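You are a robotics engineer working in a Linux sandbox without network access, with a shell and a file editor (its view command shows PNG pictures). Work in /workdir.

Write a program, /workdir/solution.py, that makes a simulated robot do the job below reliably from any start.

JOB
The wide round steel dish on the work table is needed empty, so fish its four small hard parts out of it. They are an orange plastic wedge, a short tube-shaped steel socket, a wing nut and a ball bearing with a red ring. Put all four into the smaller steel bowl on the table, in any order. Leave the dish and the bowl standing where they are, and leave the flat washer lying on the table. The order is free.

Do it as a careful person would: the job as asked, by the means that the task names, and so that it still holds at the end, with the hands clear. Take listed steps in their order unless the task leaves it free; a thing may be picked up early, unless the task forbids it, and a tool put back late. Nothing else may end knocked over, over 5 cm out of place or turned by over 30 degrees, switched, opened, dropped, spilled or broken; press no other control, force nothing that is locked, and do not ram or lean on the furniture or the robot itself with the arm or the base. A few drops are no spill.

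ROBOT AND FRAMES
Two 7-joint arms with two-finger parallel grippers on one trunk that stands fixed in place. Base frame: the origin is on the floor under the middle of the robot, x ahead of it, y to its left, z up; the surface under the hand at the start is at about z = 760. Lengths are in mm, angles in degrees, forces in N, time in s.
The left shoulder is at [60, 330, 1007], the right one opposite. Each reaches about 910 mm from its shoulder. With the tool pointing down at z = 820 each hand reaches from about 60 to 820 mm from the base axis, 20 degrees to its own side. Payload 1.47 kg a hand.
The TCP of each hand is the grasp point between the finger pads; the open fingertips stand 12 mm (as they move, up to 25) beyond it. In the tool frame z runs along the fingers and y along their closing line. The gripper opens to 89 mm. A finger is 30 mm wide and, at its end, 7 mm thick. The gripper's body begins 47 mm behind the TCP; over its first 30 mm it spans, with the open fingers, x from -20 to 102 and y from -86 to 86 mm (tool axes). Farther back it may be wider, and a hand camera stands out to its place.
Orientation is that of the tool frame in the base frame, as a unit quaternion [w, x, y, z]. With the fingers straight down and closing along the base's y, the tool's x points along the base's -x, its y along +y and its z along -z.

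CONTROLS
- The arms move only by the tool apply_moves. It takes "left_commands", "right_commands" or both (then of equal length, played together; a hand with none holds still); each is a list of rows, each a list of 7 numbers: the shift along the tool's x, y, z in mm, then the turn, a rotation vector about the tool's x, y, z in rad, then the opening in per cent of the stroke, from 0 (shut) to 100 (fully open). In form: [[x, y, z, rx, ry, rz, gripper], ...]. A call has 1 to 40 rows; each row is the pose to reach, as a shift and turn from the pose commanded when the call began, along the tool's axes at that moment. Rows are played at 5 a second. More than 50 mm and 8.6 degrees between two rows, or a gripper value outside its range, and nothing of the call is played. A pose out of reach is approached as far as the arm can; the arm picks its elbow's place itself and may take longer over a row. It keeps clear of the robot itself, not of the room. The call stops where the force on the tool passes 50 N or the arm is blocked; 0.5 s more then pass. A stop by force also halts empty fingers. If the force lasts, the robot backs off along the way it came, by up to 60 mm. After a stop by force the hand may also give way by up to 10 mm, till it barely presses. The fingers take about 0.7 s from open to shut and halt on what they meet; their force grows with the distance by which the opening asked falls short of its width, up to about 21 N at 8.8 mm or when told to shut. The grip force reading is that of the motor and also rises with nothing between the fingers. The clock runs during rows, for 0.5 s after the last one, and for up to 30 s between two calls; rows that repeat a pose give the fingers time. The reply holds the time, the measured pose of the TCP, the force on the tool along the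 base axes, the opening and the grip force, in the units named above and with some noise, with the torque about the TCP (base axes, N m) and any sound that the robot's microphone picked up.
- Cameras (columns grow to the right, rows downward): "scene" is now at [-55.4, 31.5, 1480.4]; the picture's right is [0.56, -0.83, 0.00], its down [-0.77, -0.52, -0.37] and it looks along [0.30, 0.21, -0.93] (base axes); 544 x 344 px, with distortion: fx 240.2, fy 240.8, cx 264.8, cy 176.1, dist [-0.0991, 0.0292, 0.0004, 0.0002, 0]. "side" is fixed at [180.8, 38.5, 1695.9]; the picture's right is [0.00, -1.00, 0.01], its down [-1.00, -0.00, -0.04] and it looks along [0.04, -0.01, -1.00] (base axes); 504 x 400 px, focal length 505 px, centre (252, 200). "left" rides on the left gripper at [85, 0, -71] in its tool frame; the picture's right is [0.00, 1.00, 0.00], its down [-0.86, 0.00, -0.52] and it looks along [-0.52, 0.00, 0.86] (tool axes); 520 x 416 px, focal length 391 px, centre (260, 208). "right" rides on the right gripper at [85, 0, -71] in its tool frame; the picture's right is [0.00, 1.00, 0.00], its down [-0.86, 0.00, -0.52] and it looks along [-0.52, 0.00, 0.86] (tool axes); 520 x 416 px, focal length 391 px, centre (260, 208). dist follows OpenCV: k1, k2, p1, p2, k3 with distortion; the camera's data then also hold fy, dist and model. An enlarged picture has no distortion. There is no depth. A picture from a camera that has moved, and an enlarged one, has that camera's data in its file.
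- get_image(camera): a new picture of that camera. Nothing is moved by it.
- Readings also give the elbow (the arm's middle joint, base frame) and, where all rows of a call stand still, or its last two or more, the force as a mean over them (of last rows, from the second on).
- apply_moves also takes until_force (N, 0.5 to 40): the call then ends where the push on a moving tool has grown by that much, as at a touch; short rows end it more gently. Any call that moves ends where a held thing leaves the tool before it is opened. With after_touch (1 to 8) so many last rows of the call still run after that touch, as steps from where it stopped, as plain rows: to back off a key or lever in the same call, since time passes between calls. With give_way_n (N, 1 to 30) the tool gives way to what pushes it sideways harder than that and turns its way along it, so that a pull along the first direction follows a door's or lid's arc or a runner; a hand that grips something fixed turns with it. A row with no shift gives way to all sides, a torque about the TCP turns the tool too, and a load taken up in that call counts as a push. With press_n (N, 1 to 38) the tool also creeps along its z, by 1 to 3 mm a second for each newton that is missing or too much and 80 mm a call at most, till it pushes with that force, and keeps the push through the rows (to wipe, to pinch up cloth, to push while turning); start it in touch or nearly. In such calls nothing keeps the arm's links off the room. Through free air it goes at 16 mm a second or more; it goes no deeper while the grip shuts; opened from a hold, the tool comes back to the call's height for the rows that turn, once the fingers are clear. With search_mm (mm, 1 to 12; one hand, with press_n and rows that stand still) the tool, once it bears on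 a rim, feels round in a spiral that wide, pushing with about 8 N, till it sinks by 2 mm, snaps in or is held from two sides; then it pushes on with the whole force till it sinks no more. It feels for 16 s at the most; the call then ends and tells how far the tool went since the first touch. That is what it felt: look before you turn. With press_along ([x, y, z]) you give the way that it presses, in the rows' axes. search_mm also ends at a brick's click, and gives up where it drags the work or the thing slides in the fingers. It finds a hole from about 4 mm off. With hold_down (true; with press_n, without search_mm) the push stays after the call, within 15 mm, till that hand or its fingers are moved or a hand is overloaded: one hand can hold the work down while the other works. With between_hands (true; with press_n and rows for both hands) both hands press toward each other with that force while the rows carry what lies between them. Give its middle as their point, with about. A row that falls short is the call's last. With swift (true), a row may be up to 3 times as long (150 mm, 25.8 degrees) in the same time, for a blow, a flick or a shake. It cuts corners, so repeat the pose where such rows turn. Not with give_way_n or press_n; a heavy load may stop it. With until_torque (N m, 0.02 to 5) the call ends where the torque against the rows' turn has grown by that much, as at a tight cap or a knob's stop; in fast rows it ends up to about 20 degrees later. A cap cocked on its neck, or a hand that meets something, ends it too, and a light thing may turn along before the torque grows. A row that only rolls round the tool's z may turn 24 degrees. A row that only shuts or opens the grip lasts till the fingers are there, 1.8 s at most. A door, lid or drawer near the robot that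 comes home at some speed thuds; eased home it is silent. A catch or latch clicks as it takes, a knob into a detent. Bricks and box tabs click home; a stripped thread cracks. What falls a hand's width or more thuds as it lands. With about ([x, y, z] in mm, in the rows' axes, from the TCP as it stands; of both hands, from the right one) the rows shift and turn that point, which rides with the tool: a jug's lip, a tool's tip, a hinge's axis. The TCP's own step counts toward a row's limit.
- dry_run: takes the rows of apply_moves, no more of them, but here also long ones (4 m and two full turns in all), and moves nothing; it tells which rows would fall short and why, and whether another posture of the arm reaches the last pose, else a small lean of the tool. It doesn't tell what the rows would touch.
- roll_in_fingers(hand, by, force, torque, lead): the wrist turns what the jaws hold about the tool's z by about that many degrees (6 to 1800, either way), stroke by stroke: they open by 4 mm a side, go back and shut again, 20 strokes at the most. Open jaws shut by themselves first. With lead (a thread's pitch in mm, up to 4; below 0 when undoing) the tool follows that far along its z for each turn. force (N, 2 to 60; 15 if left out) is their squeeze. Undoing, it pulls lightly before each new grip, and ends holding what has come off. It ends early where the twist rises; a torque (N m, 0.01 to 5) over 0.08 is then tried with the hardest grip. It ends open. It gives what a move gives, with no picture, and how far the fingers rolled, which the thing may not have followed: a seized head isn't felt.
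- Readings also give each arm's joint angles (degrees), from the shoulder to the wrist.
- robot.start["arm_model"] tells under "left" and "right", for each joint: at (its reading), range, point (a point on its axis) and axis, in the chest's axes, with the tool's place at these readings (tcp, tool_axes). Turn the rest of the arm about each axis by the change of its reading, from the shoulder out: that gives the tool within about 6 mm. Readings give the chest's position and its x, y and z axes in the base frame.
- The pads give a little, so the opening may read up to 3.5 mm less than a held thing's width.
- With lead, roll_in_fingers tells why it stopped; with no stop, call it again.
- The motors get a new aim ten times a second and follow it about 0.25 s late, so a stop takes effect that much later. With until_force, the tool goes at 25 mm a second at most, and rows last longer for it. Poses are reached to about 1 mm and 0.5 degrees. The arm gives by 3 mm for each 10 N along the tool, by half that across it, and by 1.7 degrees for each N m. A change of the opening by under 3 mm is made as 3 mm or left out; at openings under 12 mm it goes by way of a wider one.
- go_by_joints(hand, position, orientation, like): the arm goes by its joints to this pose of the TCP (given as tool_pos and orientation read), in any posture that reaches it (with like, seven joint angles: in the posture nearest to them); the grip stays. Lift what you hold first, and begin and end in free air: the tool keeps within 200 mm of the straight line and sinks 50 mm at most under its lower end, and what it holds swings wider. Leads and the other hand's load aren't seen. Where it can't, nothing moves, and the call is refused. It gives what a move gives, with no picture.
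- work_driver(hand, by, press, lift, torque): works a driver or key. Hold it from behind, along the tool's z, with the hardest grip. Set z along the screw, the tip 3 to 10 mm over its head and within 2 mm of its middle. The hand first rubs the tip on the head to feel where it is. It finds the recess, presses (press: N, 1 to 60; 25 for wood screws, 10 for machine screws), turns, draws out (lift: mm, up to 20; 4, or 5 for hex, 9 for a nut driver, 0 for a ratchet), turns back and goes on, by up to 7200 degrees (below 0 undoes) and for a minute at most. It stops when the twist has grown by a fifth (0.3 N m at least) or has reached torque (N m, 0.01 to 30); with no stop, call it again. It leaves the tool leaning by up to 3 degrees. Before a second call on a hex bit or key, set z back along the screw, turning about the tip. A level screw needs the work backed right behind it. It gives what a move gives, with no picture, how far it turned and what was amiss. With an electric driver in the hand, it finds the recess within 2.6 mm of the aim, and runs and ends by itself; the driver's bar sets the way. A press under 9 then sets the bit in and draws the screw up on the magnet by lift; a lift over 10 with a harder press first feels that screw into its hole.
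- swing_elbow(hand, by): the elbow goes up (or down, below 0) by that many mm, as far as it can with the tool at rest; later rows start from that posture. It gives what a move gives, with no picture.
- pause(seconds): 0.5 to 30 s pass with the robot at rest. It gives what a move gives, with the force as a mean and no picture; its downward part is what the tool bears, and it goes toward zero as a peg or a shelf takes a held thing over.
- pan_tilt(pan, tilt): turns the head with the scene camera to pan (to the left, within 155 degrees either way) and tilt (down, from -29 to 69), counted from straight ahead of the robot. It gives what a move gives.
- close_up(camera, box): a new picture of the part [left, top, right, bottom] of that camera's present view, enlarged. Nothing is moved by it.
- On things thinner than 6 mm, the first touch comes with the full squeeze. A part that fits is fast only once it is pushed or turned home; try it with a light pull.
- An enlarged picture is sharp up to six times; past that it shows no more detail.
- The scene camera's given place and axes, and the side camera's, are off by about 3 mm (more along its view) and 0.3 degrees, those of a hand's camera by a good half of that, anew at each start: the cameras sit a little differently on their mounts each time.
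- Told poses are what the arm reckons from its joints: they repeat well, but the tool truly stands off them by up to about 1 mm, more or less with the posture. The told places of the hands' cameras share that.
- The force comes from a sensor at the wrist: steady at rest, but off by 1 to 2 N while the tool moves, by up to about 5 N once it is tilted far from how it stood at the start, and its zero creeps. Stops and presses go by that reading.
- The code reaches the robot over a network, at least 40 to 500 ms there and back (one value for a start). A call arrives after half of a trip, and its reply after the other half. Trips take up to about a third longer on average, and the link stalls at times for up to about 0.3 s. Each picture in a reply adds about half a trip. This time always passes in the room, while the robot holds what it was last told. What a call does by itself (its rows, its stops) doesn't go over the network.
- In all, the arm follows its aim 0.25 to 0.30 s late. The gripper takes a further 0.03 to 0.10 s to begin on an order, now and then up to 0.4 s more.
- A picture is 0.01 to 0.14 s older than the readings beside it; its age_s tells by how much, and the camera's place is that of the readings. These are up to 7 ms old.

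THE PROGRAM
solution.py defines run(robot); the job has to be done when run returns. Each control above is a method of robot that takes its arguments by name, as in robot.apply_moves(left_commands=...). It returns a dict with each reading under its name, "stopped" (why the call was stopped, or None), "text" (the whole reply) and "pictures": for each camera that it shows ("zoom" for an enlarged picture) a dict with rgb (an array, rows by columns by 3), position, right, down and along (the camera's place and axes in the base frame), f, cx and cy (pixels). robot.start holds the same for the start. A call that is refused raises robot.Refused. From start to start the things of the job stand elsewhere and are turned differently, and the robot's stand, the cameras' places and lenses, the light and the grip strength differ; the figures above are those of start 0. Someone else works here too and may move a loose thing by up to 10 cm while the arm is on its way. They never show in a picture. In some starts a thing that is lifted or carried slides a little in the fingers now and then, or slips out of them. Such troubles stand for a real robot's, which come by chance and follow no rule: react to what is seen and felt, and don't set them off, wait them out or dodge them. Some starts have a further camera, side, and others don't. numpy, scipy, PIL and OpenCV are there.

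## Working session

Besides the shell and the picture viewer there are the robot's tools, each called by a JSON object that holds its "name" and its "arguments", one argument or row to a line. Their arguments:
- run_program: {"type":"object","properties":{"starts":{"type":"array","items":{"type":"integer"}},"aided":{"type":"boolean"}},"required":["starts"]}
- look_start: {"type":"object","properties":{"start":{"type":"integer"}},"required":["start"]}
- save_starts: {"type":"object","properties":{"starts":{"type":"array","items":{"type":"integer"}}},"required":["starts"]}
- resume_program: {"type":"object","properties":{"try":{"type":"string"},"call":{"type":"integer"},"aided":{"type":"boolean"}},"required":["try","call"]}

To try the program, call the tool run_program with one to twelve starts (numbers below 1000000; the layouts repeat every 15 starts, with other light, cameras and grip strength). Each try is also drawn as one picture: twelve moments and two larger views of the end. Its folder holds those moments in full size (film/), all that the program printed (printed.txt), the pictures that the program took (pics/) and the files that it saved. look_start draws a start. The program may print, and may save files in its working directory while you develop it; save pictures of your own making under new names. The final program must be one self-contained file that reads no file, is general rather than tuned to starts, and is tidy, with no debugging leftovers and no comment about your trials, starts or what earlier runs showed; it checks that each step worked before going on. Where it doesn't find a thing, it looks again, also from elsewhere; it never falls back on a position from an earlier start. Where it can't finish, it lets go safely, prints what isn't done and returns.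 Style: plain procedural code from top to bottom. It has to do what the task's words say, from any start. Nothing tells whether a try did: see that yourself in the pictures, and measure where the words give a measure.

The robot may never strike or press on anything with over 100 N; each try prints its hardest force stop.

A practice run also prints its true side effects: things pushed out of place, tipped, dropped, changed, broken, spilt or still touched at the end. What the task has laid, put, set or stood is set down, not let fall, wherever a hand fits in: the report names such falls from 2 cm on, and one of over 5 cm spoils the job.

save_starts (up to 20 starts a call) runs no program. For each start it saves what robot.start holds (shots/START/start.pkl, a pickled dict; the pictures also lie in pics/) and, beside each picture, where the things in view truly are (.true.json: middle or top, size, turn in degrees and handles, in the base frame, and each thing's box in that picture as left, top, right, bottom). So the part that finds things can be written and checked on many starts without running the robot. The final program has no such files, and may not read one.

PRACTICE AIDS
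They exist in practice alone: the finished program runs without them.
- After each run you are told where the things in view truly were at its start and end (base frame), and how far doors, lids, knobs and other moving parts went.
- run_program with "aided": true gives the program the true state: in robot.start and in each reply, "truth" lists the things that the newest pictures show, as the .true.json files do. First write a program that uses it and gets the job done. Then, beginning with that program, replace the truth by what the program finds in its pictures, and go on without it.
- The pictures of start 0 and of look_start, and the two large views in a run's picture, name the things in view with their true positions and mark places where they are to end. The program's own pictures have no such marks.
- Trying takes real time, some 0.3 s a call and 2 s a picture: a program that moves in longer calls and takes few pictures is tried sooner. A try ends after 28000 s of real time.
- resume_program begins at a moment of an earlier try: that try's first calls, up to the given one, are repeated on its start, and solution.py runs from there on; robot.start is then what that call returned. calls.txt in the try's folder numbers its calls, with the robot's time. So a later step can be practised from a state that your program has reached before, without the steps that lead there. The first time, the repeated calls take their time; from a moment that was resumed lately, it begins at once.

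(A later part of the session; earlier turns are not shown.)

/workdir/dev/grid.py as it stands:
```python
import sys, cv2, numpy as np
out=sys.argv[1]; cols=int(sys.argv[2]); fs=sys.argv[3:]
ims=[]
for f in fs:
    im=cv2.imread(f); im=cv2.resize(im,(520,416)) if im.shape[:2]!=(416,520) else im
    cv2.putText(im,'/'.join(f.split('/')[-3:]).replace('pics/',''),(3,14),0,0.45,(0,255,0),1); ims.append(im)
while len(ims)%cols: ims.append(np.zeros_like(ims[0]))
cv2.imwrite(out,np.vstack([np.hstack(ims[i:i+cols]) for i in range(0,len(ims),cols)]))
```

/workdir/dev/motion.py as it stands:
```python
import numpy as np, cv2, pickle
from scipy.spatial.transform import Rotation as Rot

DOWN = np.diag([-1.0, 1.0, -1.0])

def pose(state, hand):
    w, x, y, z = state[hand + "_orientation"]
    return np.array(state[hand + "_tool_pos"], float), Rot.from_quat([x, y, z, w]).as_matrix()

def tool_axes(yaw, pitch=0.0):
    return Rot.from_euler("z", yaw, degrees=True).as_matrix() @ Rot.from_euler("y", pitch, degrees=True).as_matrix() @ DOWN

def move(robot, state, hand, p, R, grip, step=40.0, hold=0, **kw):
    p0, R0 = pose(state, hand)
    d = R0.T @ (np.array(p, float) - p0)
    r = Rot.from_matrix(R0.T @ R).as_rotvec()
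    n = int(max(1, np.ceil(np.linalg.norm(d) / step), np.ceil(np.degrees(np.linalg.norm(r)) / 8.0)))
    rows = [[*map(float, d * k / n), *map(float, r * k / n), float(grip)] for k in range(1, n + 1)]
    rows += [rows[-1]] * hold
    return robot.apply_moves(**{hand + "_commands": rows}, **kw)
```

View /workdir/view/g.png

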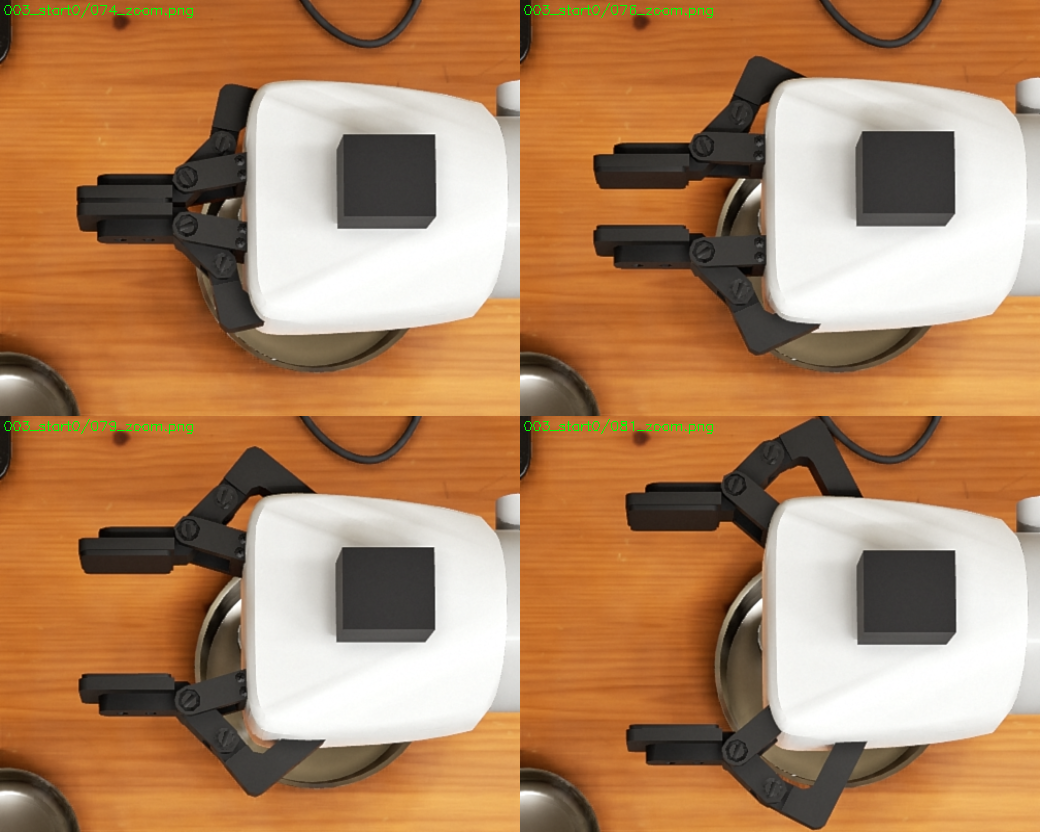

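```bash
cd /workdir; cat dev/motion.py > solution.py; cat >> solution.py <<'E'

def reach(gap):
    return float(np.interp(gap, [0, 8, 16, 25, 36, 49, 62, 89], [24.4, 25, 25.5, 25.3, 24.4, 23, 20.5, 12.2]))

def run(robot):
    S = {"s": robot.start}
    T = {}
    LOG = []
    def note(tag, r):
        if "right_tool_pos" in r: S["s"] = r
        for t in r.get("truth", []):
            if "size" not in t: continue
            o = T.get(t["name"])
            if o and t["name"] != S.get("held") and (np.linalg.norm(np.subtract(o["centre"], t["centre"])) > 2.5):
                print("  MOVED", tag, t["name"], o["centre"], "->", t["centre"], t["yaw"], t["tilt"], "tcp", S["s"][hand + "_tool_pos"], S["s"]["clock"])
            T[t["name"]] = t
        if r.get("stopped") and "as was asked" not in r["stopped"]: print("  STOP", tag, r["stopped"], r[hand + "_tool_pos"], r["clock"])
        if "sound" in r["text"] or "hear" in r["text"]: print("  SOUND", [l for l in r["text"].split("\n") if "sound" in l or "hear" in l])
        if r.get("pictures"): LOG.append(dict(tag=tag, pictures=r["pictures"], truth=dict(T), state={k: v for k, v in S["s"].items() if k not in ("pictures", "truth")}, hand=hand))
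        return r
    hand = "right"
    note("start", robot.start)
    C = lambda n: np.array(T[n]["centre"])
    if "sorting dish" not in T:
        T["sorting dish"] = dict(centre=list(C("wing nut") + [28, -26, 0]))
    far = lambda y: max(np.hypot(C(n)[0] - 60, C(n)[1] - y) for n in ("sorting dish", "magnetic parts bowl"))
    hand = "right" if far(-330) < far(330) else "left"
    other = "left" if hand == "right" else "right"
    side = -1 if hand == "right" else 1
    def go(tag, p, R, g, **kw):
        return note(tag, move(robot, S["s"], hand, p, R, g, **kw))
    note("park", move(robot, S["s"], other, [330, -side * 520, 1100], DOWN, 100))
    def look(tag, xy, h=1020):
        R = tool_axes(0, 25)
        go(tag, np.array([xy[0], xy[1], h]) - R @ [85, 0, -71], R, 100)
        note(tag, robot.get_image(camera=hand))
    plan = [("ball bearing", 42, 2, 45, (-8, 0)), ("printed wedge", 16, 1, 90, (-8, 0)), ("wing nut", 13, 3, 90, (20, 8)), ("socket", 18, 14, 90, (14, -18))]
    for name, width, tip, yaw, spot in plan:
        for attempt in range(3):
            look("dish", C("sorting dish"))
            if name == "ball bearing": yaw = 45
            if name != "ball bearing": yaw = T[name]["yaw"]
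            yaw = (yaw + 20) % 180 - 20 if side > 0 else (yaw - 20) % 180 - 160
            R = tool_axes(yaw)
            c = C(name)
            g = (width + 11) / 0.888
            go("hover", [c[0], c[1], 815 + reach(width)], R, g, hold=2)
            note("hover", robot.get_image(camera=hand))
            if np.linalg.norm(C(name) - c) > 3: continue
            z = T[name]["foot_top_z"][0] + tip + reach(width)
            r = go("down", [c[0], c[1], z], R, g, step=5, until_force=4)
            S["held"] = name
            r = go("shut", [c[0], c[1], z], R, 0, hold=1)
            print(name, "gap", r[hand + "_finger_gap"], r[hand + "_grip_force"])
            zc = z + 45
            r = go("lift", [c[0], c[1], zc], R, 0, step=15)
            b = C("magnetic parts bowl")
            r = go("carry", [b[0], b[1], zc], R, 0, step=25)
            note("carry", robot.get_image(camera=hand))
            print("   carried gap", r[hand + "_finger_gap"], r[hand + "_grip_force"], np.round(C(name) - r[hand + "_tool_pos"] - (c - [c[0], c[1], z]), 1), T[name]["yaw"], T[name]["tilt"])
            if r[hand + "_finger_gap"] < 5:
                S["held"] = None
                note("lost", robot.pause(seconds=2))
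                look("lost", r[hand + "_tool_pos"])
                print("   lost at", T[name])
                continue
            b = C("magnetic parts bowl")
            off = np.array(spot, float)
            if name == "ball bearing": off = -8 * R[:2, 0]; u = R[:2, 0]; v = R[:2, 1]
            off = u * spot[0] + v * spot[1]
            if name == "wing nut":
                pass
            go("over", [b[0] + off[0], b[1] + off[1], zc], R, 0)
            r = go("set", [b[0] + off[0], b[1] + off[1], z - 2], R, 0, step=4, until_force=2)
            p = r[hand + "_tool_pos"]
            print("   set at", round(p[2] - z, 1), r[hand + "_ft_force"])
            go("open", p, R, (width + 6) / 0.888, hold=1)
            go("up", [p[0], p[1], 860], R, (width + 6) / 0.888, step=15)
            S["held"] = None
            T.pop(name)
            look("bowl", C("magnetic parts bowl"))
            print("   ends", np.round(C(name) - C("magnetic parts bowl")) if name in T else None, T.get(name, {}).get("tilt"))
            break
    look("dish", C("sorting dish"))
    pickle.dump(LOG, open("log.pkl", "wb"))
E
```

```text
(no output)
```

{"name": "run_program", "arguments": {
  "starts": [0,1,2,3],
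  "aided": true
}}

```text
start 0: the program ran to its end; ended at 115 s after 63 calls; force stops 0; side effects: none; picture: runs/004_start0/film.png
truly, at the start (base frame, mm): printed wedge middle [344.0, -83.0, 775.0], turned -90.0 degrees; magnetic parts bowl middle [262.0, 136.0, 777.0], turned 170.0 degrees; socket middle [398.0, -84.0, 785.0], turned -90.0 degrees; wing nut middle [342.0, -30.0, 781.0], turned -90.0 degrees; ball bearing middle [394.0, -30.0, 777.0], turned -90.0 degrees; kitchen scale tare button middle [514.0, 165.0, 779.0], slid to -0.0 (shut 0.0, open 2.0); kitchen scale middle [600.0, 220.0, 769.0], turned -90.0 degrees; sorting dish middle [370.0, -56.0, 781.0], turned -90.0 degrees; motor plug middle [611.0, 40.0, 768.0], turned -90.0 degrees; washer middle [330.0, -276.0, 761.0], turned -90.0 degrees; open key middle [518.0, -320.0, 820.0], slid to -0.0 (shut 0.0, open 3.0); close key middle [518.0, -353.0, 820.0], slid to -0.0 (shut 0.0, open 3.0); wire brush middle [700.0, 88.0, 780.0], turned 0.0 degrees; cycle key middle [518.0, -386.0, 820.0], slid to -0.0 (shut 0.0, open 3.0); mode switch middle [520.0, -426.0, 823.0], slid to 0.0 (shut 0.0, open 16.0); claw driver middle [540.0, -380.0, 788.0], turned -90.0 degrees
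truly, at the end (base frame, mm): printed wedge middle [271.0, 140.0, 787.0], turned -88.0 degrees; magnetic parts bowl middle [260.0, 133.0, 777.0], turned 171.0 degrees; socket middle [264.0, 111.0, 785.0], turned -88.0 degrees; wing nut middle [241.0, 125.0, 781.0], turned -93.0 degrees; ball bearing middle [270.0, 140.0, 777.0], turned -88.0 degrees; sorting dish middle [370.0, -56.0, 781.0], turned -90.0 degrees; motor plug middle [611.0, 40.0, 768.0], turned -90.0 degrees; kitchen scale tare button middle [514.0, 165.0, 779.0], slid to -0.0 (shut 0.0, open 2.0); washer middle [330.0, -276.0, 761.0], turned -90.0 degrees; open key middle [518.0, -320.0, 820.0], slid to -0.0 (shut 0.0, open 3.0); motor lead middle [692.0, -106.0, 763.0]; close key middle [518.0, -353.0, 820.0], slid to -0.0 (shut 0.0, open 3.0); mode switch middle [520.0, -426.0, 823.0], slid to 0.0 (shut 0.0, open 16.0); cycle key middle [518.0, -386.0, 820.0], slid to -0.0 (shut 0.0, open 3.0); kitchen scale middle [600.0, 220.0, 769.0], turned -90.0 degrees; claw driver middle [540.0, -380.0, 788.0], turned -90.0 degrees
truly, parts that move: kitchen scale tare button slides from 0 (shut) to 2 (open) mm: -0 at the start, -0 to -0 on the way, -0 at the end; open key slides from 0 (shut) to 3 (open) mm: -0 at the start, -0 to -0 on the way, -0 at the end; close key slides from 0 (shut) to 3 (open) mm: -0 at the start, -0 to -0 on the way, -0 at the end; cycle key slides from 0 (shut) to 3 (open) mm: -0 at the start, -0 to -0 on the way, -0 at the end; mode switch slides from 0 (shut) to 16 (open) mm: 0 at the start, 0 to 0 on the way, 0 at the end; driver power switch slides from 0 (shut) to 16 (open) mm: 0 at the start, 0 to 0 on the way, 0 at the end
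ball bearing gap 42.0 20.2
   carried gap 42.0 20.7 [-0.3  0.  -0.6] -90.0 0
   set at 0.4 [0.0, 1.2, 1.2]
   ends [5. 6. 0.] 0
printed wedge gap 15.9 21.0
   carried gap 15.9 20.6 [ 0.  -0.4  1.5] -90.0 0
   set at 11.7 [0.3, 0.4, 1.1]
   ends [ 6.  5. 10.] 0
wing nut gap 12.4 20.6
   carried gap 12.4 21.4 [ 0.8  0.8 -1.3] -90.0 1
   set at 8.7 [0.1, 0.3, 1.3]
  MOVED open printed wedge [268.0, 141.0, 787.0] -> [271.0, 141.0, 788.0] -90.0 0 tcp [243.1, 128.0, 808.2] 79.0
  MOVED open ball bearing [267.0, 142.0, 777.0] -> [271.0, 141.0, 777.0] -90.0 0 tcp [243.1, 128.0, 808.2] 79.0
   ends [-19.  -8.   4.] 0
socket gap 16.8 21.4
   carried gap 16.8 21.6 [0.1 0.3 0.5] -90.0 0
   set at 0.6 [0.1, 0.3, 0.0]
   ends [  4. -22.   8.] 0

start 1: the program ran to its end; ended at 115 s after 63 calls; force stops 0; side effects: none; picture: runs/004_start1/film.png
truly, at the start (base frame, mm): printed wedge middle [344.0, -198.0, 775.0], turned -90.0 degrees; magnetic parts bowl middle [336.0, 229.0, 777.0], turned 35.0 degrees; socket middle [398.0, -199.0, 785.0], turned -90.0 degrees; wing nut middle [342.0, -145.0, 781.0], turned -90.0 degrees; ball bearing middle [394.0, -145.0, 777.0], turned -90.0 degrees; cycle key middle [518.0, -336.0, 820.0], slid to -0.0 (shut 0.0, open 3.0); close key middle [518.0, -303.0, 820.0], slid to -0.0 (shut 0.0, open 3.0); mode switch middle [520.0, -376.0, 823.0], slid to 0.0 (shut 0.0, open 16.0); open key middle [518.0, -270.0, 820.0], slid to -0.0 (shut 0.0, open 3.0); kitchen scale tare button middle [514.0, 215.0, 779.0], slid to -0.0 (shut 0.0, open 2.0); motor plug middle [611.0, 90.0, 768.0], turned -90.0 degrees; driver power switch middle [562.0, -376.0, 823.0], slid to 0.0 (shut 0.0, open 16.0); claw driver middle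 [540.0, -330.0, 788.0], turned -90.0 degrees; washer middle [330.0, -391.0, 761.0], turned -90.0 degrees; sorting dish middle [370.0, -171.0, 781.0], turned -90.0 degrees; kitchen scale middle [600.0, 270.0, 769.0], turned -90.0 degrees
truly, at the end (base frame, mm): printed wedge middle [342.0, 234.0, 787.0], turned -91.0 degrees; magnetic parts bowl middle [336.0, 228.0, 777.0], turned 34.0 degrees; socket middle [337.0, 199.0, 791.0], turned -90.0 degrees; wing nut middle [310.0, 223.0, 776.0], turned -82.0 degrees; ball bearing middle [341.0, 233.0, 777.0], turned -91.0 degrees; sorting dish middle [370.0, -171.0, 781.0], turned -90.0 degrees; open key middle [518.0, -270.0, 820.0], slid to -0.0 (shut 0.0, open 3.0); close key middle [518.0, -303.0, 820.0], slid to -0.0 (shut 0.0, open 3.0); cycle key middle [518.0, -336.0, 820.0], slid to -0.0 (shut 0.0, open 3.0); motor plug middle [611.0, 90.0, 768.0], turned -90.0 degrees; claw driver middle [540.0, -330.0, 788.0], turned -90.0 degrees; motor lead middle [692.0, -56.0, 763.0]; mode switch middle [520.0, -376.0, 823.0], slid to 0.0 (shut 0.0, open 16.0); wooden test cylinder middle [680.0, -255.0, 815.0], turned -90.0 degrees; driver power switch middle [562.0, -376.0, 823.0], slid to 0.0 (shut 0.0, open 16.0); washer middle [330.0, -391.0, 761.0], turned -90.0 degrees
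truly, parts that move: cycle key slides from 0 (shut) to 3 (open) mm: -0 at the start, -0 to -0 on the way, -0 at the end; close key slides from 0 (shut) to 3 (open) mm: -0 at the start, -0 to -0 on the way, -0 at the end; mode switch slides from 0 (shut) to 16 (open) mm: 0 at the start, 0 to 0 on the way, 0 at the end; open key slides from 0 (shut) to 3 (open) mm: -0 at the start, -0 to -0 on the way, -0 at the end; kitchen scale tare button slides from 0 (shut) to 2 (open) mm: -0 at the start, -0 to -0 on the way, -0 at the end; driver power switch slides from 0 (shut) to 16 (open) mm: 0 at the start, 0 to 0 on the way, 0 at the end
ball bearing gap 42.1 24.3
   carried gap 42.1 23.9 [ 0.1 -0.5  0.3] -90.0 0
   set at -0.3 [-0.3, -0.7, -0.1]
   ends [5. 5. 0.] 0
printed wedge gap 16.1 24.0
   carried gap 16.1 23.7 [ 0.2  0.7 -0.1] -90.0 0
   set at 12.3 [-0.1, -0.5, 0.9]
   ends [ 5.  5. 10.] 0
wing nut gap 12.4 24.0
   carried gap 12.4 23.8 [ 0.9  0.2 -2.3] -90.0 0
   set at 13.3 [0.2, -0.2, 0.0]
   ends [-26.  -5.  -1.] 114
socket gap 16.8 24.3
   carried gap 16.8 24.4 [ 0.3 -0.5  0.3] -90.0 0
   set at 12.1 [-0.4, -0.1, 1.5]
   ends [  1. -29.  14.] 33

start 2: the program ran to its end; ended at 163 s after 147 calls; force stops 0; side effects: none; picture: runs/004_start2/film.png
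truly, at the start (base frame, mm): printed wedge middle [344.0, -281.0, 775.0], turned -90.0 degrees; magnetic parts bowl middle [310.0, 129.0, 777.0], turned -139.0 degrees; socket middle [398.0, -282.0, 785.0], turned -90.0 degrees; wing nut middle [342.0, -228.0, 781.0], turned -90.0 degrees; ball bearing middle [394.0, -228.0, 777.0], turned -90.0 degrees; open key middle [518.0, -270.0, 820.0], slid to -0.0 (shut 0.0, open 3.0); mode switch middle [520.0, -376.0, 823.0], slid to 0.0 (shut 0.0, open 16.0); close key middle [518.0, -303.0, 820.0], slid to -0.0 (shut 0.0, open 3.0); driver power switch middle [562.0, -376.0, 823.0], slid to 0.0 (shut 0.0, open 16.0); sorting dish middle [370.0, -254.0, 781.0], turned -90.0 degrees; cycle key middle [518.0, -336.0, 820.0], slid to -0.0 (shut 0.0, open 3.0); motor plug middle [611.0, 90.0, 768.0], turned -90.0 degrees; steel base plate middle [523.0, -522.0, 766.0], turned -90.0 degrees; motor lead middle [692.0, -56.0, 763.0]; wooden test cylinder middle [680.0, -255.0, 815.0], turned -90.0 degrees; claw driver middle [540.0, -330.0, 788.0], turned -90.0 degrees
truly, at the end (base frame, mm): printed wedge middle [344.0, -281.0, 775.0], turned -90.0 degrees; magnetic parts bowl middle [310.0, 129.0, 777.0], turned -139.0 degrees; socket middle [398.0, -282.0, 785.0], turned -90.0 degrees; wing nut middle [342.0, -228.0, 781.0], turned -90.0 degrees; ball bearing middle [394.0, -228.0, 777.0], turned -90.0 degrees; open key middle [518.0, -270.0, 820.0], slid to -0.0 (shut 0.0, open 3.0); close key middle [518.0, -303.0, 820.0], slid to -0.0 (shut 0.0, open 3.0); sorting dish middle [370.0, -254.0, 781.0], turned -90.0 degrees; cycle key middle [518.0, -336.0, 820.0], slid to -0.0 (shut 0.0, open 3.0); mode switch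 middle [520.0, -376.0, 823.0], slid to 0.0 (shut 0.0, open 16.0); claw driver middle [540.0, -330.0, 788.0], turned -90.0 degrees; driver power switch middle [562.0, -376.0, 823.0], slid to 0.0 (shut 0.0, open 16.0); wooden test cylinder middle [680.0, -255.0, 815.0], turned -90.0 degrees; steel base plate middle [523.0, -522.0, 766.0], turned -90.0 degrees; driver mains cord middle [766.0, -273.0, 917.0]; motor lead middle [692.0, -56.0, 763.0]
truly, parts that move: open key slides from 0 (shut) to 3 (open) mm: -0 at the start, -0 to -0 on the way, -0 at the end; mode switch slides from 0 (shut) to 16 (open) mm: 0 at the start, 0 to 0 on the way, 0 at the end; close key slides from 0 (shut) to 3 (open) mm: -0 at the start, -0 to -0 on the way, -0 at the end; driver power switch slides from 0 (shut) to 16 (open) mm: 0 at the start, 0 to 0 on the way, 0 at the end; cycle key slides from 0 (shut) to 3 (open) mm: -0 at the start, -0 to -0 on the way, -0 at the end
[771.0, 783.0]}
ball bearing gap 0.0 23.2
   carried gap 0.0 22.4 [-10.9  19.  -94.4] -90.0 0
   lost at {'name': 'ball bearing', 'centre': [394.0, -228.0, 777.0], 'size': [42.0, 42.0, 12.0], 'yaw': -90.0, 'tilt': 0, 'foot_top_z': [771.0, 783.0]}
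ball bearing gap 0.0 21.6
   carried gap 0.0 21.7 [-10.1  20.1 -94.8] -90.0 0
   lost at {'name': 'ball bearing', 'centre': [394.0, -228.0, 777.0], 'size': [42.0, 42.0, 12.0], 'yaw': -90.0, 'tilt': 0, 'foot_top_z': [771.0, 783.0]}
printed wedge gap 0.0 22.6
   carried gap 0.0 22.8 [-27.5  -7.7 -76.2] -90.0 0
   lost at {'name': 'printed wedge', 'centre': [344.0, -281.0, 775.0], 'size': [26.0, 16.0, 9.0], 'yaw': -90.0, 'tilt': 0, 'foot_top_z': [771.0, 780.0]}
printed wedge gap 0.0 22.4
   carried gap 0.0 22.9 [-27.3  -7.4 -75.8] -90.0 0
   lost at {'name': 'printed wedge', 'centre': [344.0, -281.0, 775.0], 'size': [26.0, 16.0, 9.0], 'yaw': -90.0, 'tilt': 0, 'foot_top_z': [771.0, 780.0]}
printed wedge gap 0.0 22.6
   carried gap 0.0 23.0 [-28.3  -7.9 -75.8] -90.0 0
   lost at {'name': 'printed wedge', 'centre': [344.0, -281.0, 775.0], 'size': [26.0, 16.0, 9.0], 'yaw': -90.0, 'tilt': 0, 'foot_top_z': [771.0, 780.0]}
wing nut gap 0.0 22.2
   carried gap 0.0 22.8 [-31.7  16.2 -78.4] -90.0 0
   lost at {'name': 'wing nut', 'centre': [342.0, -228.0, 781.0], 'size': [38.0, 12.0, 19.0], 'yaw': -90.0, 'tilt': 0, 'foot_top_z': [771.0, 790.0]}
wing nut gap 0.0 23.1
   carried gap 0.0 22.6 [-31.8  15.6 -78.5] -90.0 0
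   lost at {'name': 'wing nut', 'centre': [342.0, -228.0, 781.0], 'size': [38.0, 12.0, 19.0], 'yaw': -90.0, 'tilt': 0, 'foot_top_z': [771.0, 790.0]}
wing nut gap 0.0 22.2
   carried gap 0.0 22.8 [-30.9  15.3 -78.3] -90.0 0
   lost at {'name': 'wing nut', 'centre': [342.0, -228.0, 781.0], 'size': [38.0, 12.0, 19.0], 'yaw': -90.0, 'tilt': 0, 'foot_top_z': [771.0, 790.0]}
socket gap 0.0 23.0
   carried gap 0.0 22.5 [ -5.6  -7.3 -64.4] -90.0 0
   lost at {'name': 'socket', 'centre': [398.0, -282.0, 785.0], 'size': [19.0, 18.0, 28.0], 'yaw': -90.0, 'tilt': 0, 'foot_top_z': [771.0, 799.0]}
socket gap 0.0 22.8
   carried gap 0.0 22.8 [ -5.7  -7.6 -65. ] -90.0 0
   lost at {'name': 'socket', 'centre': [398.0, -282.0, 785.0], 'size': [19.0, 18.0, 28.0], 'yaw': -90.0, 'tilt': 0, 'foot_top_z': [771.0, 799.0]}
socket gap 0.0 22.9
   carried gap 0.0 22.6 [ -6.   -8.1 -65.6] -90.0 0
   lost at {'name': 'socket', 'centre': [398.0, -282.0, 785.0], 'size': [19.0, 18.0, 28.0], 'yaw': -90.0, 'tilt': 0, 'foot_top_z': [771.0, 799.0]}

start 3: the program ran to its end; ended at 100 s after 63 calls; force stops 0; side effects: none; picture: runs/004_start3/film.png
truly, at the start (base frame, mm): printed wedge middle [394.0, -99.0, 775.0], turned -90.0 degrees; magnetic parts bowl middle [407.0, 141.0, 777.0], turned 7.0 degrees; socket middle [448.0, -100.0, 785.0], turned -90.0 degrees; wing nut middle [392.0, -46.0, 781.0], turned -90.0 degrees; ball bearing middle [444.0, -46.0, 777.0], turned -90.0 degrees; sorting dish middle [420.0, -72.0, 781.0], turned -90.0 degrees; washer middle [380.0, -292.0, 761.0], turned -90.0 degrees; kitchen scale tare button middle [564.0, 165.0, 779.0], slid to -0.0 (shut 0.0, open 2.0); open key middle [568.0, -320.0, 820.0], slid to -0.0 (shut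 0.0, open 3.0); close key middle [568.0, -353.0, 820.0], slid to -0.0 (shut 0.0, open 3.0); cycle key middle [568.0, -386.0, 820.0], slid to -0.0 (shut 0.0, open 3.0); motor plug middle [661.0, 40.0, 768.0], turned -90.0 degrees; mode switch middle [570.0, -426.0, 823.0], slid to 0.0 (shut 0.0, open 16.0); kitchen scale middle [650.0, 220.0, 769.0], turned -90.0 degrees
truly, at the end (base frame, mm): printed wedge middle [415.0, 144.0, 787.0], turned -91.0 degrees; magnetic parts bowl middle [404.0, 139.0, 777.0], turned 5.0 degrees; socket middle [406.0, 110.0, 791.0], turned -89.0 degrees; wing nut middle [386.0, 132.0, 781.0], turned -91.0 degrees; ball bearing middle [415.0, 144.0, 777.0], turned -91.0 degrees; sorting dish middle [420.0, -72.0, 781.0], turned -90.0 degrees; motor plug middle [661.0, 40.0, 768.0], turned -90.0 degrees; kitchen scale tare button middle [564.0, 165.0, 779.0], slid to -0.0 (shut 0.0, open 2.0); washer middle [380.0, -292.0, 761.0], turned -90.0 degrees; open key middle [568.0, -320.0, 820.0], slid to -0.0 (shut 0.0, open 3.0); motor lead middle [742.0, -106.0, 763.0]; close key middle [568.0, -353.0, 820.0], slid to -0.0 (shut 0.0, open 3.0); kitchen scale middle [650.0, 220.0, 769.0], turned -90.0 degrees; cycle key middle [568.0, -386.0, 820.0], slid to -0.0 (shut 0.0, open 3.0); wire brush middle [750.0, 88.0, 780.0], turned 0.0 degrees; claw driver middle [590.0, -380.0, 788.0], turned -90.0 degrees
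truly, parts that move: kitchen scale tare button slides from 0 (shut) to 2 (open) mm: -0 at the start, -0 to -0 on the way, -0 at the end; open key slides from 0 (shut) to 3 (open) mm: -0 at the start, -0 to -0 on the way, -0 at the end; close key slides from 0 (shut) to 3 (open) mm: -0 at the start, -0 to -0 on the way, -0 at the end; cycle key slides from 0 (shut) to 3 (open) mm: -0 at the start, -0 to -0 on the way, -0 at the end; mode switch slides from 0 (shut) to 16 (open) mm: 0 at the start, 0 to 0 on the way, 0 at the end; driver power switch slides from 0 (shut) to 16 (open) mm: 0 at the start, 0 to 0 on the way, 0 at the end
ball bearing gap 42.2 27.7
   carried gap 42.2 27.8 [-0.1  0.2 -0. ] -90.0 0
   set at -0.1 [-0.1, 0.0, -0.4]
   ends [6. 5. 0.] 0
  MOVED hover socket [448.0, -100.0, 785.0] -> [432.0, -39.0, 785.0] -90.0 0 tcp [393.5, -100.0, 839.9] 33.5
printed wedge gap 16.0 27.5
   carried gap 16.0 28.4 [-0.2 -0.4  0.2] -90.0 0
   set at 12.4 [-0.4, 0.1, 1.0]
   ends [ 6.  5. 10.] 0
wing nut gap 12.5 27.3
   carried gap 12.5 27.4 [-0.4 -0.5  0.2] -90.0 0
   set at 9.1 [0.2, 0.4, 1.0]
  MOVED open magnetic parts bowl [407.0, 141.0, 777.0] -> [404.0, 139.0, 777.0] 5.0 0 tcp [386.8, 132.7, 808.2] 69.7
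   ends [-18.  -7.   4.] 0
socket gap 16.7 28.3
   carried gap 16.7 28.0 [1.1 0.2 0.8] -90.0 0
   set at 11.6 [-0.3, -0.4, 0.6]
   ends [  2. -29.  14.] 33
```

```bash
cd /workdir; head -12 runs/004_start2/printed.txt | cut -c1-400; python3 -c "
import pickle
L=pickle.load(open('runs/004_start2/log.pkl','rb'))
for e in L[1:4]: print(e['tag'],e['hand']); print(e['state']['text'])
"
```

```text
ball bearing gap 0.0 22.1
   carried gap 0.0 22.9 [-10.7  19.5 -94.7] -90.0 0
   lost at {'name': 'ball bearing', 'centre': [394.0, -228.0, 777.0], 'size': [42.0, 42.0, 12.0], 'yaw': -90.0, 'tilt': 0, 'foot_top_z': [771.0, 783.0]}
ball bearing gap 0.0 23.2
   carried gap 0.0 22.4 [-10.9  19.  -94.4] -90.0 0
   lost at {'name': 'ball bearing', 'centre': [394.0, -228.0, 777.0], 'size': [42.0, 42.0, 12.0], 'yaw': -90.0, 'tilt': 0, 'foot_top_z': [771.0, 783.0]}
ball bearing gap 0.0 21.6
   carried gap 0.0 21.7 [-10.1  20.1 -94.8] -90.0 0
   lost at {'name': 'ball bearing', 'centre': [394.0, -228.0, 777.0], 'size': [42.0, 42.0, 12.0], 'yaw': -90.0, 'tilt': 0, 'foot_top_z': [771.0, 783.0]}
printed wedge gap 0.0 22.6
   carried gap 0.0 22.8 [-27.5  -7.7 -76.2] -90.0 0
   lost at {'name': 'printed wedge', 'centre': [344.0, -281.0, 775.0], 'size': [26.0, 16.0, 9.0], 'yaw': -90.0, 'tilt': 0, 'foot_top_z': [771.0, 780.0]}
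dish right
clock: 6.3
left_tool_pos: [329.4, 520.2, 1099.7]
left_orientation: [0.0, 0.0, 1.0, 0.0]
left_ft_force: [-0.3, -0.1, -0.1]
left_moment: [0.02, -0.03, -0.01]
left_finger_gap: 88.8
left_grip_force: 0.1
left_joint angles: [51.6, -60.1, -45.4, 117.7, -40.4, 107.9, -169.9]
left_elbow: [-57.0, 538.1, 1184.9]
right_tool_pos: [416.9, -253.7, 919.7]
right_orientation: [-0.216, -0.001, 0.976, 0.0]
right_ft_force: [-0.5, 0.7, 0.4]
right_moment: [-0.07, -0.07, 0.02]
right_finger_gap: 88.8
right_grip_force: 0.0
right_joint angles: [-93.9, -18.5, 97.7, 119.0, 18.3, 85.1, 174.1]
right_elbow: [119.2, -234.0, 1283.1]
right joints allow a turn about the tool's z of: [50.0, -360.0]
chest position: [-0.1, 0.2, 1007.0]
chest axes: [[1.0, 0.0001, 0.0001], [-0.0001, 1.0, -0.0001], [-0.0001, 0.0001, 1.0]]
head pan, tilt: [-20.0, 57.9]
hover right
clock: 8.8
left_tool_pos: [329.5, 520.0, 1099.7]
left_orientation: [0.0, 0.0, 1.0, -0.001]
left_ft_force: [-0.1, -0.1, -0.1]
left_moment: [0.03, 0.0, 0.0]
left_finger_gap: 88.8
left_grip_force: 0.0
left_joint angles: [51.6, -60.1, -45.4, 117.7, -40.4, 107.9, -169.9]
left_elbow: [-57.0, 538.1, 1184.9]
right_tool_pos: [408.0, -245.4, 890.4]
right_orientation: [-0.157, 0.431, 0.889, 0.001]
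right_ft_force: [-0.2, 0.0, 0.3]
right_moment: [0.0, -0.04, 0.0]
right_finger_gap: 52.8
right_grip_force: 0.0
right_joint angles: [-113.7, -115.8, 51.8, 123.3, 82.0, 151.1, 175.4]
right_elbow: [209.8, -91.9, 909.1]
right hand out of reach, approached as far as the arm can: row 8 (row 8: joint 2, 7 at its end (1 is at the shoulder); short by 7.0 mm and 9.0 degrees)
right joints allow a turn about the tool's z of: [0.0, -360.0]
chest position: [-0.1, 0.1, 1007.0]
chest axes: [[1.0, 0.0, 0.0], [0.0, 1.0, 0.0], [0.0, 0.0, 1.0]]
head pan, tilt: [-20.0, 57.9]
carry right
clock: 13.4
left_tool_pos: [329.5, 520.0, 1099.7]
left_orientation: [0.0, 0.0, 1.0, 0.0]
left_ft_force: [0.0, 0.0, -0.2]
left_moment: [0.01, 0.02, -0.01]
left_finger_gap: 88.8
left_grip_force: 0.1
left_joint angles: [51.6, -60.1, -45.4, 117.7, -40.4, 107.9, -169.9]
left_elbow: [-57.0, 538.1, 1184.9]
right_tool_pos: [404.7, -247.5, 891.5]
right_orientation: [-0.158, 0.437, 0.885, 0.003]
right_ft_force: [-0.2, 0.0, 0.4]
right_moment: [-0.01, -0.05, 0.0]
right_finger_gap: 0.0
right_grip_force: 22.9
right_joint angles: [-113.7, -115.5, 52.0, 123.8, 81.2, 151.1, 175.3]
right_elbow: [210.2, -92.0, 910.1]
right hand out of reach, approached as far as the arm can: row 1 (row 1: joint 2, 7 at its end (1 is at the shoulder); short by 24.0 mm and 5.0 degrees)
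right joints allow a turn about the tool's z of: [0.0, -360.0]
chest position: [-0.1, 0.1, 1007.0]
chest axes: [[1.0, 0.0, 0.0], [0.0, 1.0, 0.0], [0.0, 0.0, 1.0]]
head pan, tilt: [-20.0, 57.9]
```

View /workdir/runs/004_start2/film.png

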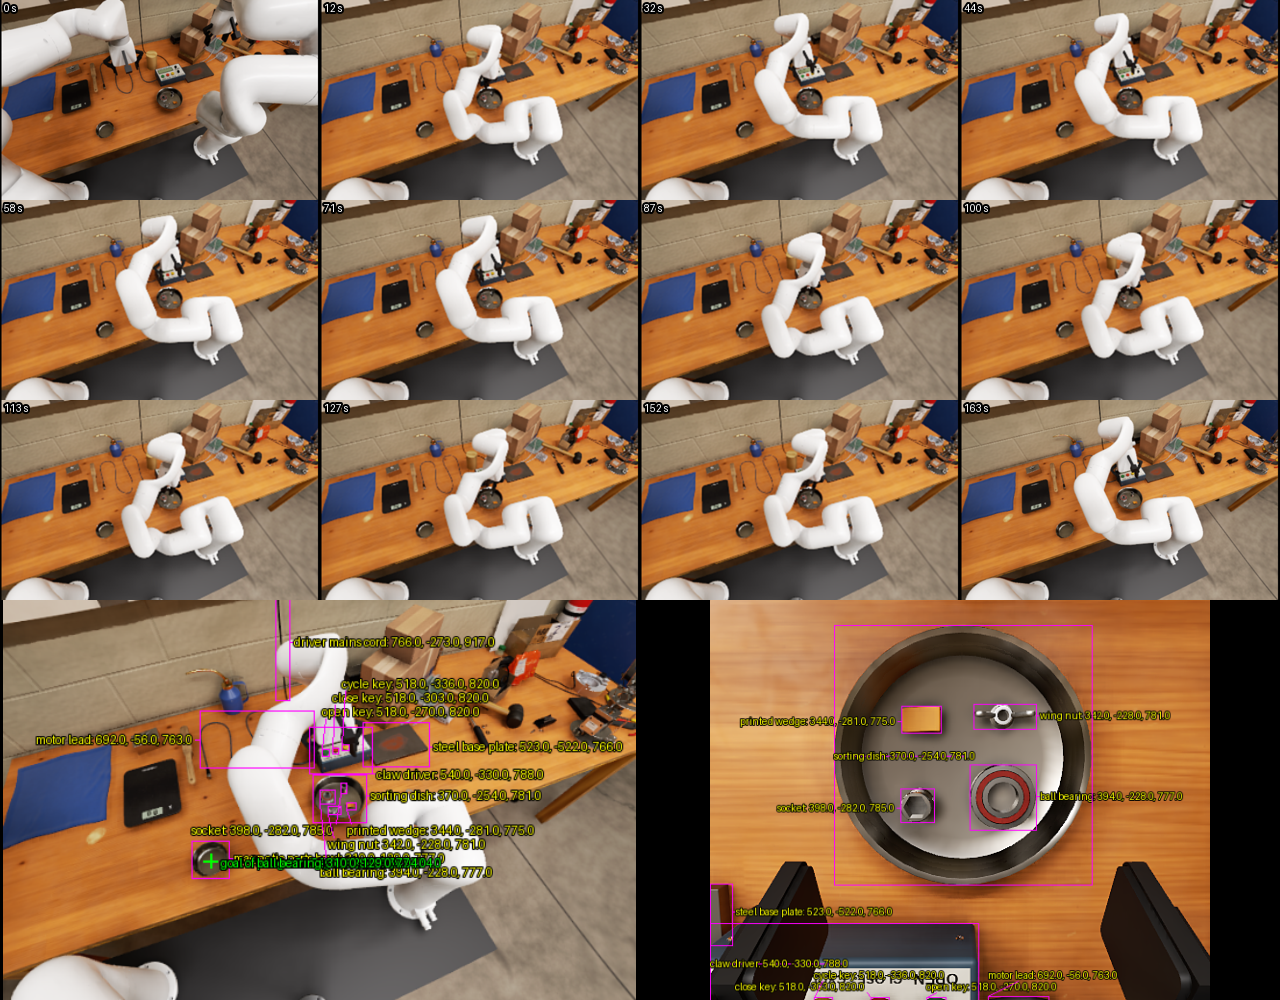

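```bash
cd /workdir
python3 -c "
import pickle
for n in range(20):
    s=pickle.load(open(f'shots/{n}/start.pkl','rb'))
    print(n,s['left_joint angles'],s['right_joint angles'], s['left_elbow'], s['right_elbow'])
import glob
for f in sorted(glob.glob('runs/004_start[013]/log.pkl')):
    for e in pickle.load(open(f,'rb'))[1:7]:
        h=e['hand']; print(h,e['tag'],e['state'][h+'_tool_pos'],e['state'][h+'_joint angles'],e['state'][h+'_elbow'])
"
```

```text
0 [71.4, -19.0, -46.0, 117.6, -14.0, 76.3, -149.6] [64.7, -28.5, -25.4, 118.9, -11.9, 87.2, -137.4] [76.2, 400.1, 1296.0] [38.1, -428.1, 1286.9]
1 [27.2, 0.9, 6.9, 108.8, -0.1, 70.4, -145.8] [59.3, -35.4, -42.1, 121.1, -22.9, 86.9, -155.8] [108.1, 297.9, 1299.1] [20.0, -467.1, 1268.0]
2 [40.5, 16.1, 4.6, 89.1, -1.3, 74.9, -134.7] [-65.3, -21.1, 34.2, 114.0, 11.7, 83.9, 145.9] [157.0, 241.0, 1274.0] [59.8, -259.1, 1295.9]
3 [38.3, -14.5, -1.2, 109.1, -0.3, 85.4, -142.9] [61.8, -28.2, -23.2, 117.3, -10.7, 88.9, -138.8] [43.0, 344.9, 1304.0] [32.9, -424.2, 1287.7]
4 [61.1, -23.4, -22.5, 119.5, -8.8, 82.4, -138.6] [75.7, -39.2, -43.8, 125.1, -26.0, 85.7, -138.7] [43.2, 403.0, 1294.9] [56.9, -489.9, 1258.2]
5 [18.0, 14.2, 20.9, 83.3, -5.1, 83.4, -141.1] [-61.2, -19.2, 47.3, 112.1, 14.1, 81.4, 162.4] [168.0, 275.0, 1279.2] [64.2, -257.0, 1294.9]
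6 [37.2, 14.7, 7.3, 89.9, -1.9, 75.6, -135.2] [-76.7, -22.0, 51.0, 121.3, 17.7, 73.7, 147.2] [154.9, 249.1, 1277.0] [81.1, -244.0, 1291.0]
7 [35.2, 13.1, 7.7, 97.7, -1.9, 69.3, -136.4] [-64.3, -29.7, 26.7, 116.7, 12.8, 90.3, 139.5] [151.9, 256.9, 1280.1] [36.0, -226.1, 1284.9]
8 [26.4, 5.7, 11.9, 95.5, -1.2, 78.8, -141.4] [-75.2, -27.1, 40.9, 118.5, 17.5, 83.0, 140.2] [126.9, 284.0, 1292.9] [68.0, -226.0, 1285.9]
9 [43.8, 2.8, 4.2, 94.9, -0.2, 82.3, -131.9] [-65.8, -36.9, 27.9, 120.5, 16.3, 93.0, 138.1] [105.0, 280.8, 1296.8] [25.0, -193.0, 1269.0]
10 [-41.1, -14.0, 20.2, 115.9, 4.9, 77.2, 157.5] [32.3, 10.9, 9.8, 89.3, -1.9, 79.9, -137.7] [55.0, 300.9, 1302.7] [145.0, -265.9, 1285.0]
11 [32.2, 13.6, 11.4, 97.1, -2.8, 69.5, -135.7] [-61.9, -32.8, 34.9, 117.9, 17.8, 89.9, 148.7] [154.8, 257.8, 1279.8] [29.0, -207.9, 1277.2]
12 [37.1, -22.9, -15.5, 121.9, -6.1, 80.4, -156.3] [57.4, -26.1, -20.1, 118.3, -8.8, 86.5, -140.2] [15.0, 382.2, 1297.0] [30.0, -410.9, 1292.0]
13 [52.5, -8.8, -22.6, 112.8, -3.4, 75.3, -148.9] [78.4, -35.2, -45.6, 123.0, -24.5, 83.8, -138.6] [78.1, 340.0, 1304.0] [68.8, -473.9, 1268.2]
14 [50.4, -16.5, -12.1, 109.7, -3.4, 86.4, -141.0] [84.4, -40.4, -58.7, 124.0, -34.1, 81.6, -141.3] [47.1, 363.0, 1303.0] [88.1, -503.1, 1248.0]
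15 [51.6, -18.5, -13.7, 113.2, -4.4, 84.8, -141.0] [77.6, -36.0, -44.6, 122.2, -24.5, 85.5, -138.9] [42.1, 373.1, 1301.0] [66.1, -476.1, 1266.1]
16 [33.7, -9.0, 6.2, 108.7, 0.9, 80.4, -140.2] [74.6, -42.9, -40.8, 122.1, -26.5, 92.6, -139.1] [62.0, 321.9, 1305.1] [47.9, -502.9, 1248.9]
17 [31.5, 8.4, 8.4, 88.6, -1.2, 83.1, -140.0] [-81.5, -26.2, 50.5, 120.0, 20.4, 78.1, 141.5] [135.8, 274.0, 1289.2] [85.0, -226.0, 1284.9]
18 [61.3, -28.2, -23.2, 120.0, -10.8, 86.3, -138.7] [78.1, -34.7, -44.1, 119.2, -23.5, 87.4, -139.4] [32.1, 423.8, 1287.9] [68.1, -470.1, 1268.9]
19 [60.9, -22.0, -21.8, 117.0, -7.9, 83.5, -138.7] [90.8, -45.6, -55.5, 119.0, -36.1, 90.8, -135.3] [45.9, 396.1, 1297.0] [106.0, -518.1, 1232.9]
left dish [417.3, -55.5, 920.5] [67.6, 33.8, -37.5, 84.2, 32.4, 91.9, -154.7] [165.1, 158.8, 1227.0]
left hover [393.1, -30.8, 837.8] [98.9, 23.3, -54.2, 121.3, 25.8, 47.4, -106.1] [80.0, 181.0, 1263.9]
left carry [262.3, 136.0, 841.4] [88.8, -36.9, -49.6, 162.4, -36.9, 49.7, -63.5] [97.0, 479.0, 1262.0]
left bowl [309.0, 135.9, 918.9] [114.2, -43.7, -74.5, 132.5, -22.3, 81.6, -121.1] [185.1, 484.9, 1228.1]
left dish [417.8, -56.4, 920.0] [173.9, -50.8, -110.2, 84.6, -25.2, 88.8, -116.1] [302.0, 306.1, 1178.0]
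left hover [343.2, -83.1, 840.6] [175.2, -33.9, -113.8, 117.7, -39.1, 54.0, -7.5] [244.0, 297.1, 1239.2]
left dish [417.2, -171.6, 920.6] [39.6, 50.7, 15.9, 51.3, 7.0, 95.1, -128.7] [250.1, 154.1, 1153.1]
left hover [393.3, -144.5, 838.1] [53.5, 28.8, 1.5, 100.0, -0.7, 51.0, -79.9] [169.8, 179.1, 1238.0]
left carry [334.9, 228.5, 841.5] [33.3, -23.6, -14.3, 162.2, -9.0, 40.8, -107.8] [8.2, 380.0, 1296.1]
left bowl [383.4, 229.2, 920.5] [42.5, -2.5, -28.8, 126.0, 4.8, 80.4, -167.7] [101.9, 326.0, 1302.1]
left dish [416.3, -170.9, 919.6] [52.9, 49.8, -11.6, 51.9, 25.9, 97.2, -136.7] [223.0, 131.8, 1157.0]
left hover [343.7, -197.9, 841.0] [87.8, 37.0, -32.7, 92.8, 23.1, 57.2, -42.7] [96.1, 120.0, 1213.9]
left dish [467.6, -72.0, 921.5] [36.7, 40.0, 2.2, 67.1, 13.7, 92.6, -143.2] [242.0, 192.0, 1198.1]
left hover [443.1, -46.1, 837.3] [53.6, 22.1, -10.0, 110.9, 5.4, 47.6, -94.3] [161.0, 208.0, 1259.0]
left carry [407.1, 140.8, 841.8] [42.8, -2.4, -14.3, 142.4, -0.6, 40.0, -106.1] [97.2, 312.8, 1302.1]
left bowl [453.8, 140.6, 919.3] [34.5, 15.9, -15.2, 104.1, 12.2, 84.8, -164.9] [173.9, 268.1, 1275.1]
left dish [468.5, -71.8, 919.7] [42.8, 40.7, -7.5, 66.4, 18.9, 93.8, -145.9] [234.0, 178.1, 1195.3]
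left hover [393.5, -100.0, 839.9] [75.8, 24.9, -26.1, 109.0, 14.4, 49.1, -47.4] [123.1, 175.0, 1252.9]
```

```bash
cd /workdir
ls runs/004_start3/pics | grep png | tr '\n' ' '; python3 dev/grid.py view/g.png 4 $(ls runs/004_start3/pics/*left.png | sed -n '2,5p;10,17p')
```

```text
000_left.png 000_right.png 000_scene.png 000_side.png 004_left.png 006_left.png 013_left.png 020_left.png 023_left.png 025_left.png 032_left.png 039_left.png 042_left.png 044_left.png 051_left.png 058_left.png 061_left.png 063_left.png 069_left.png 077_left.png 080_left.png 
```

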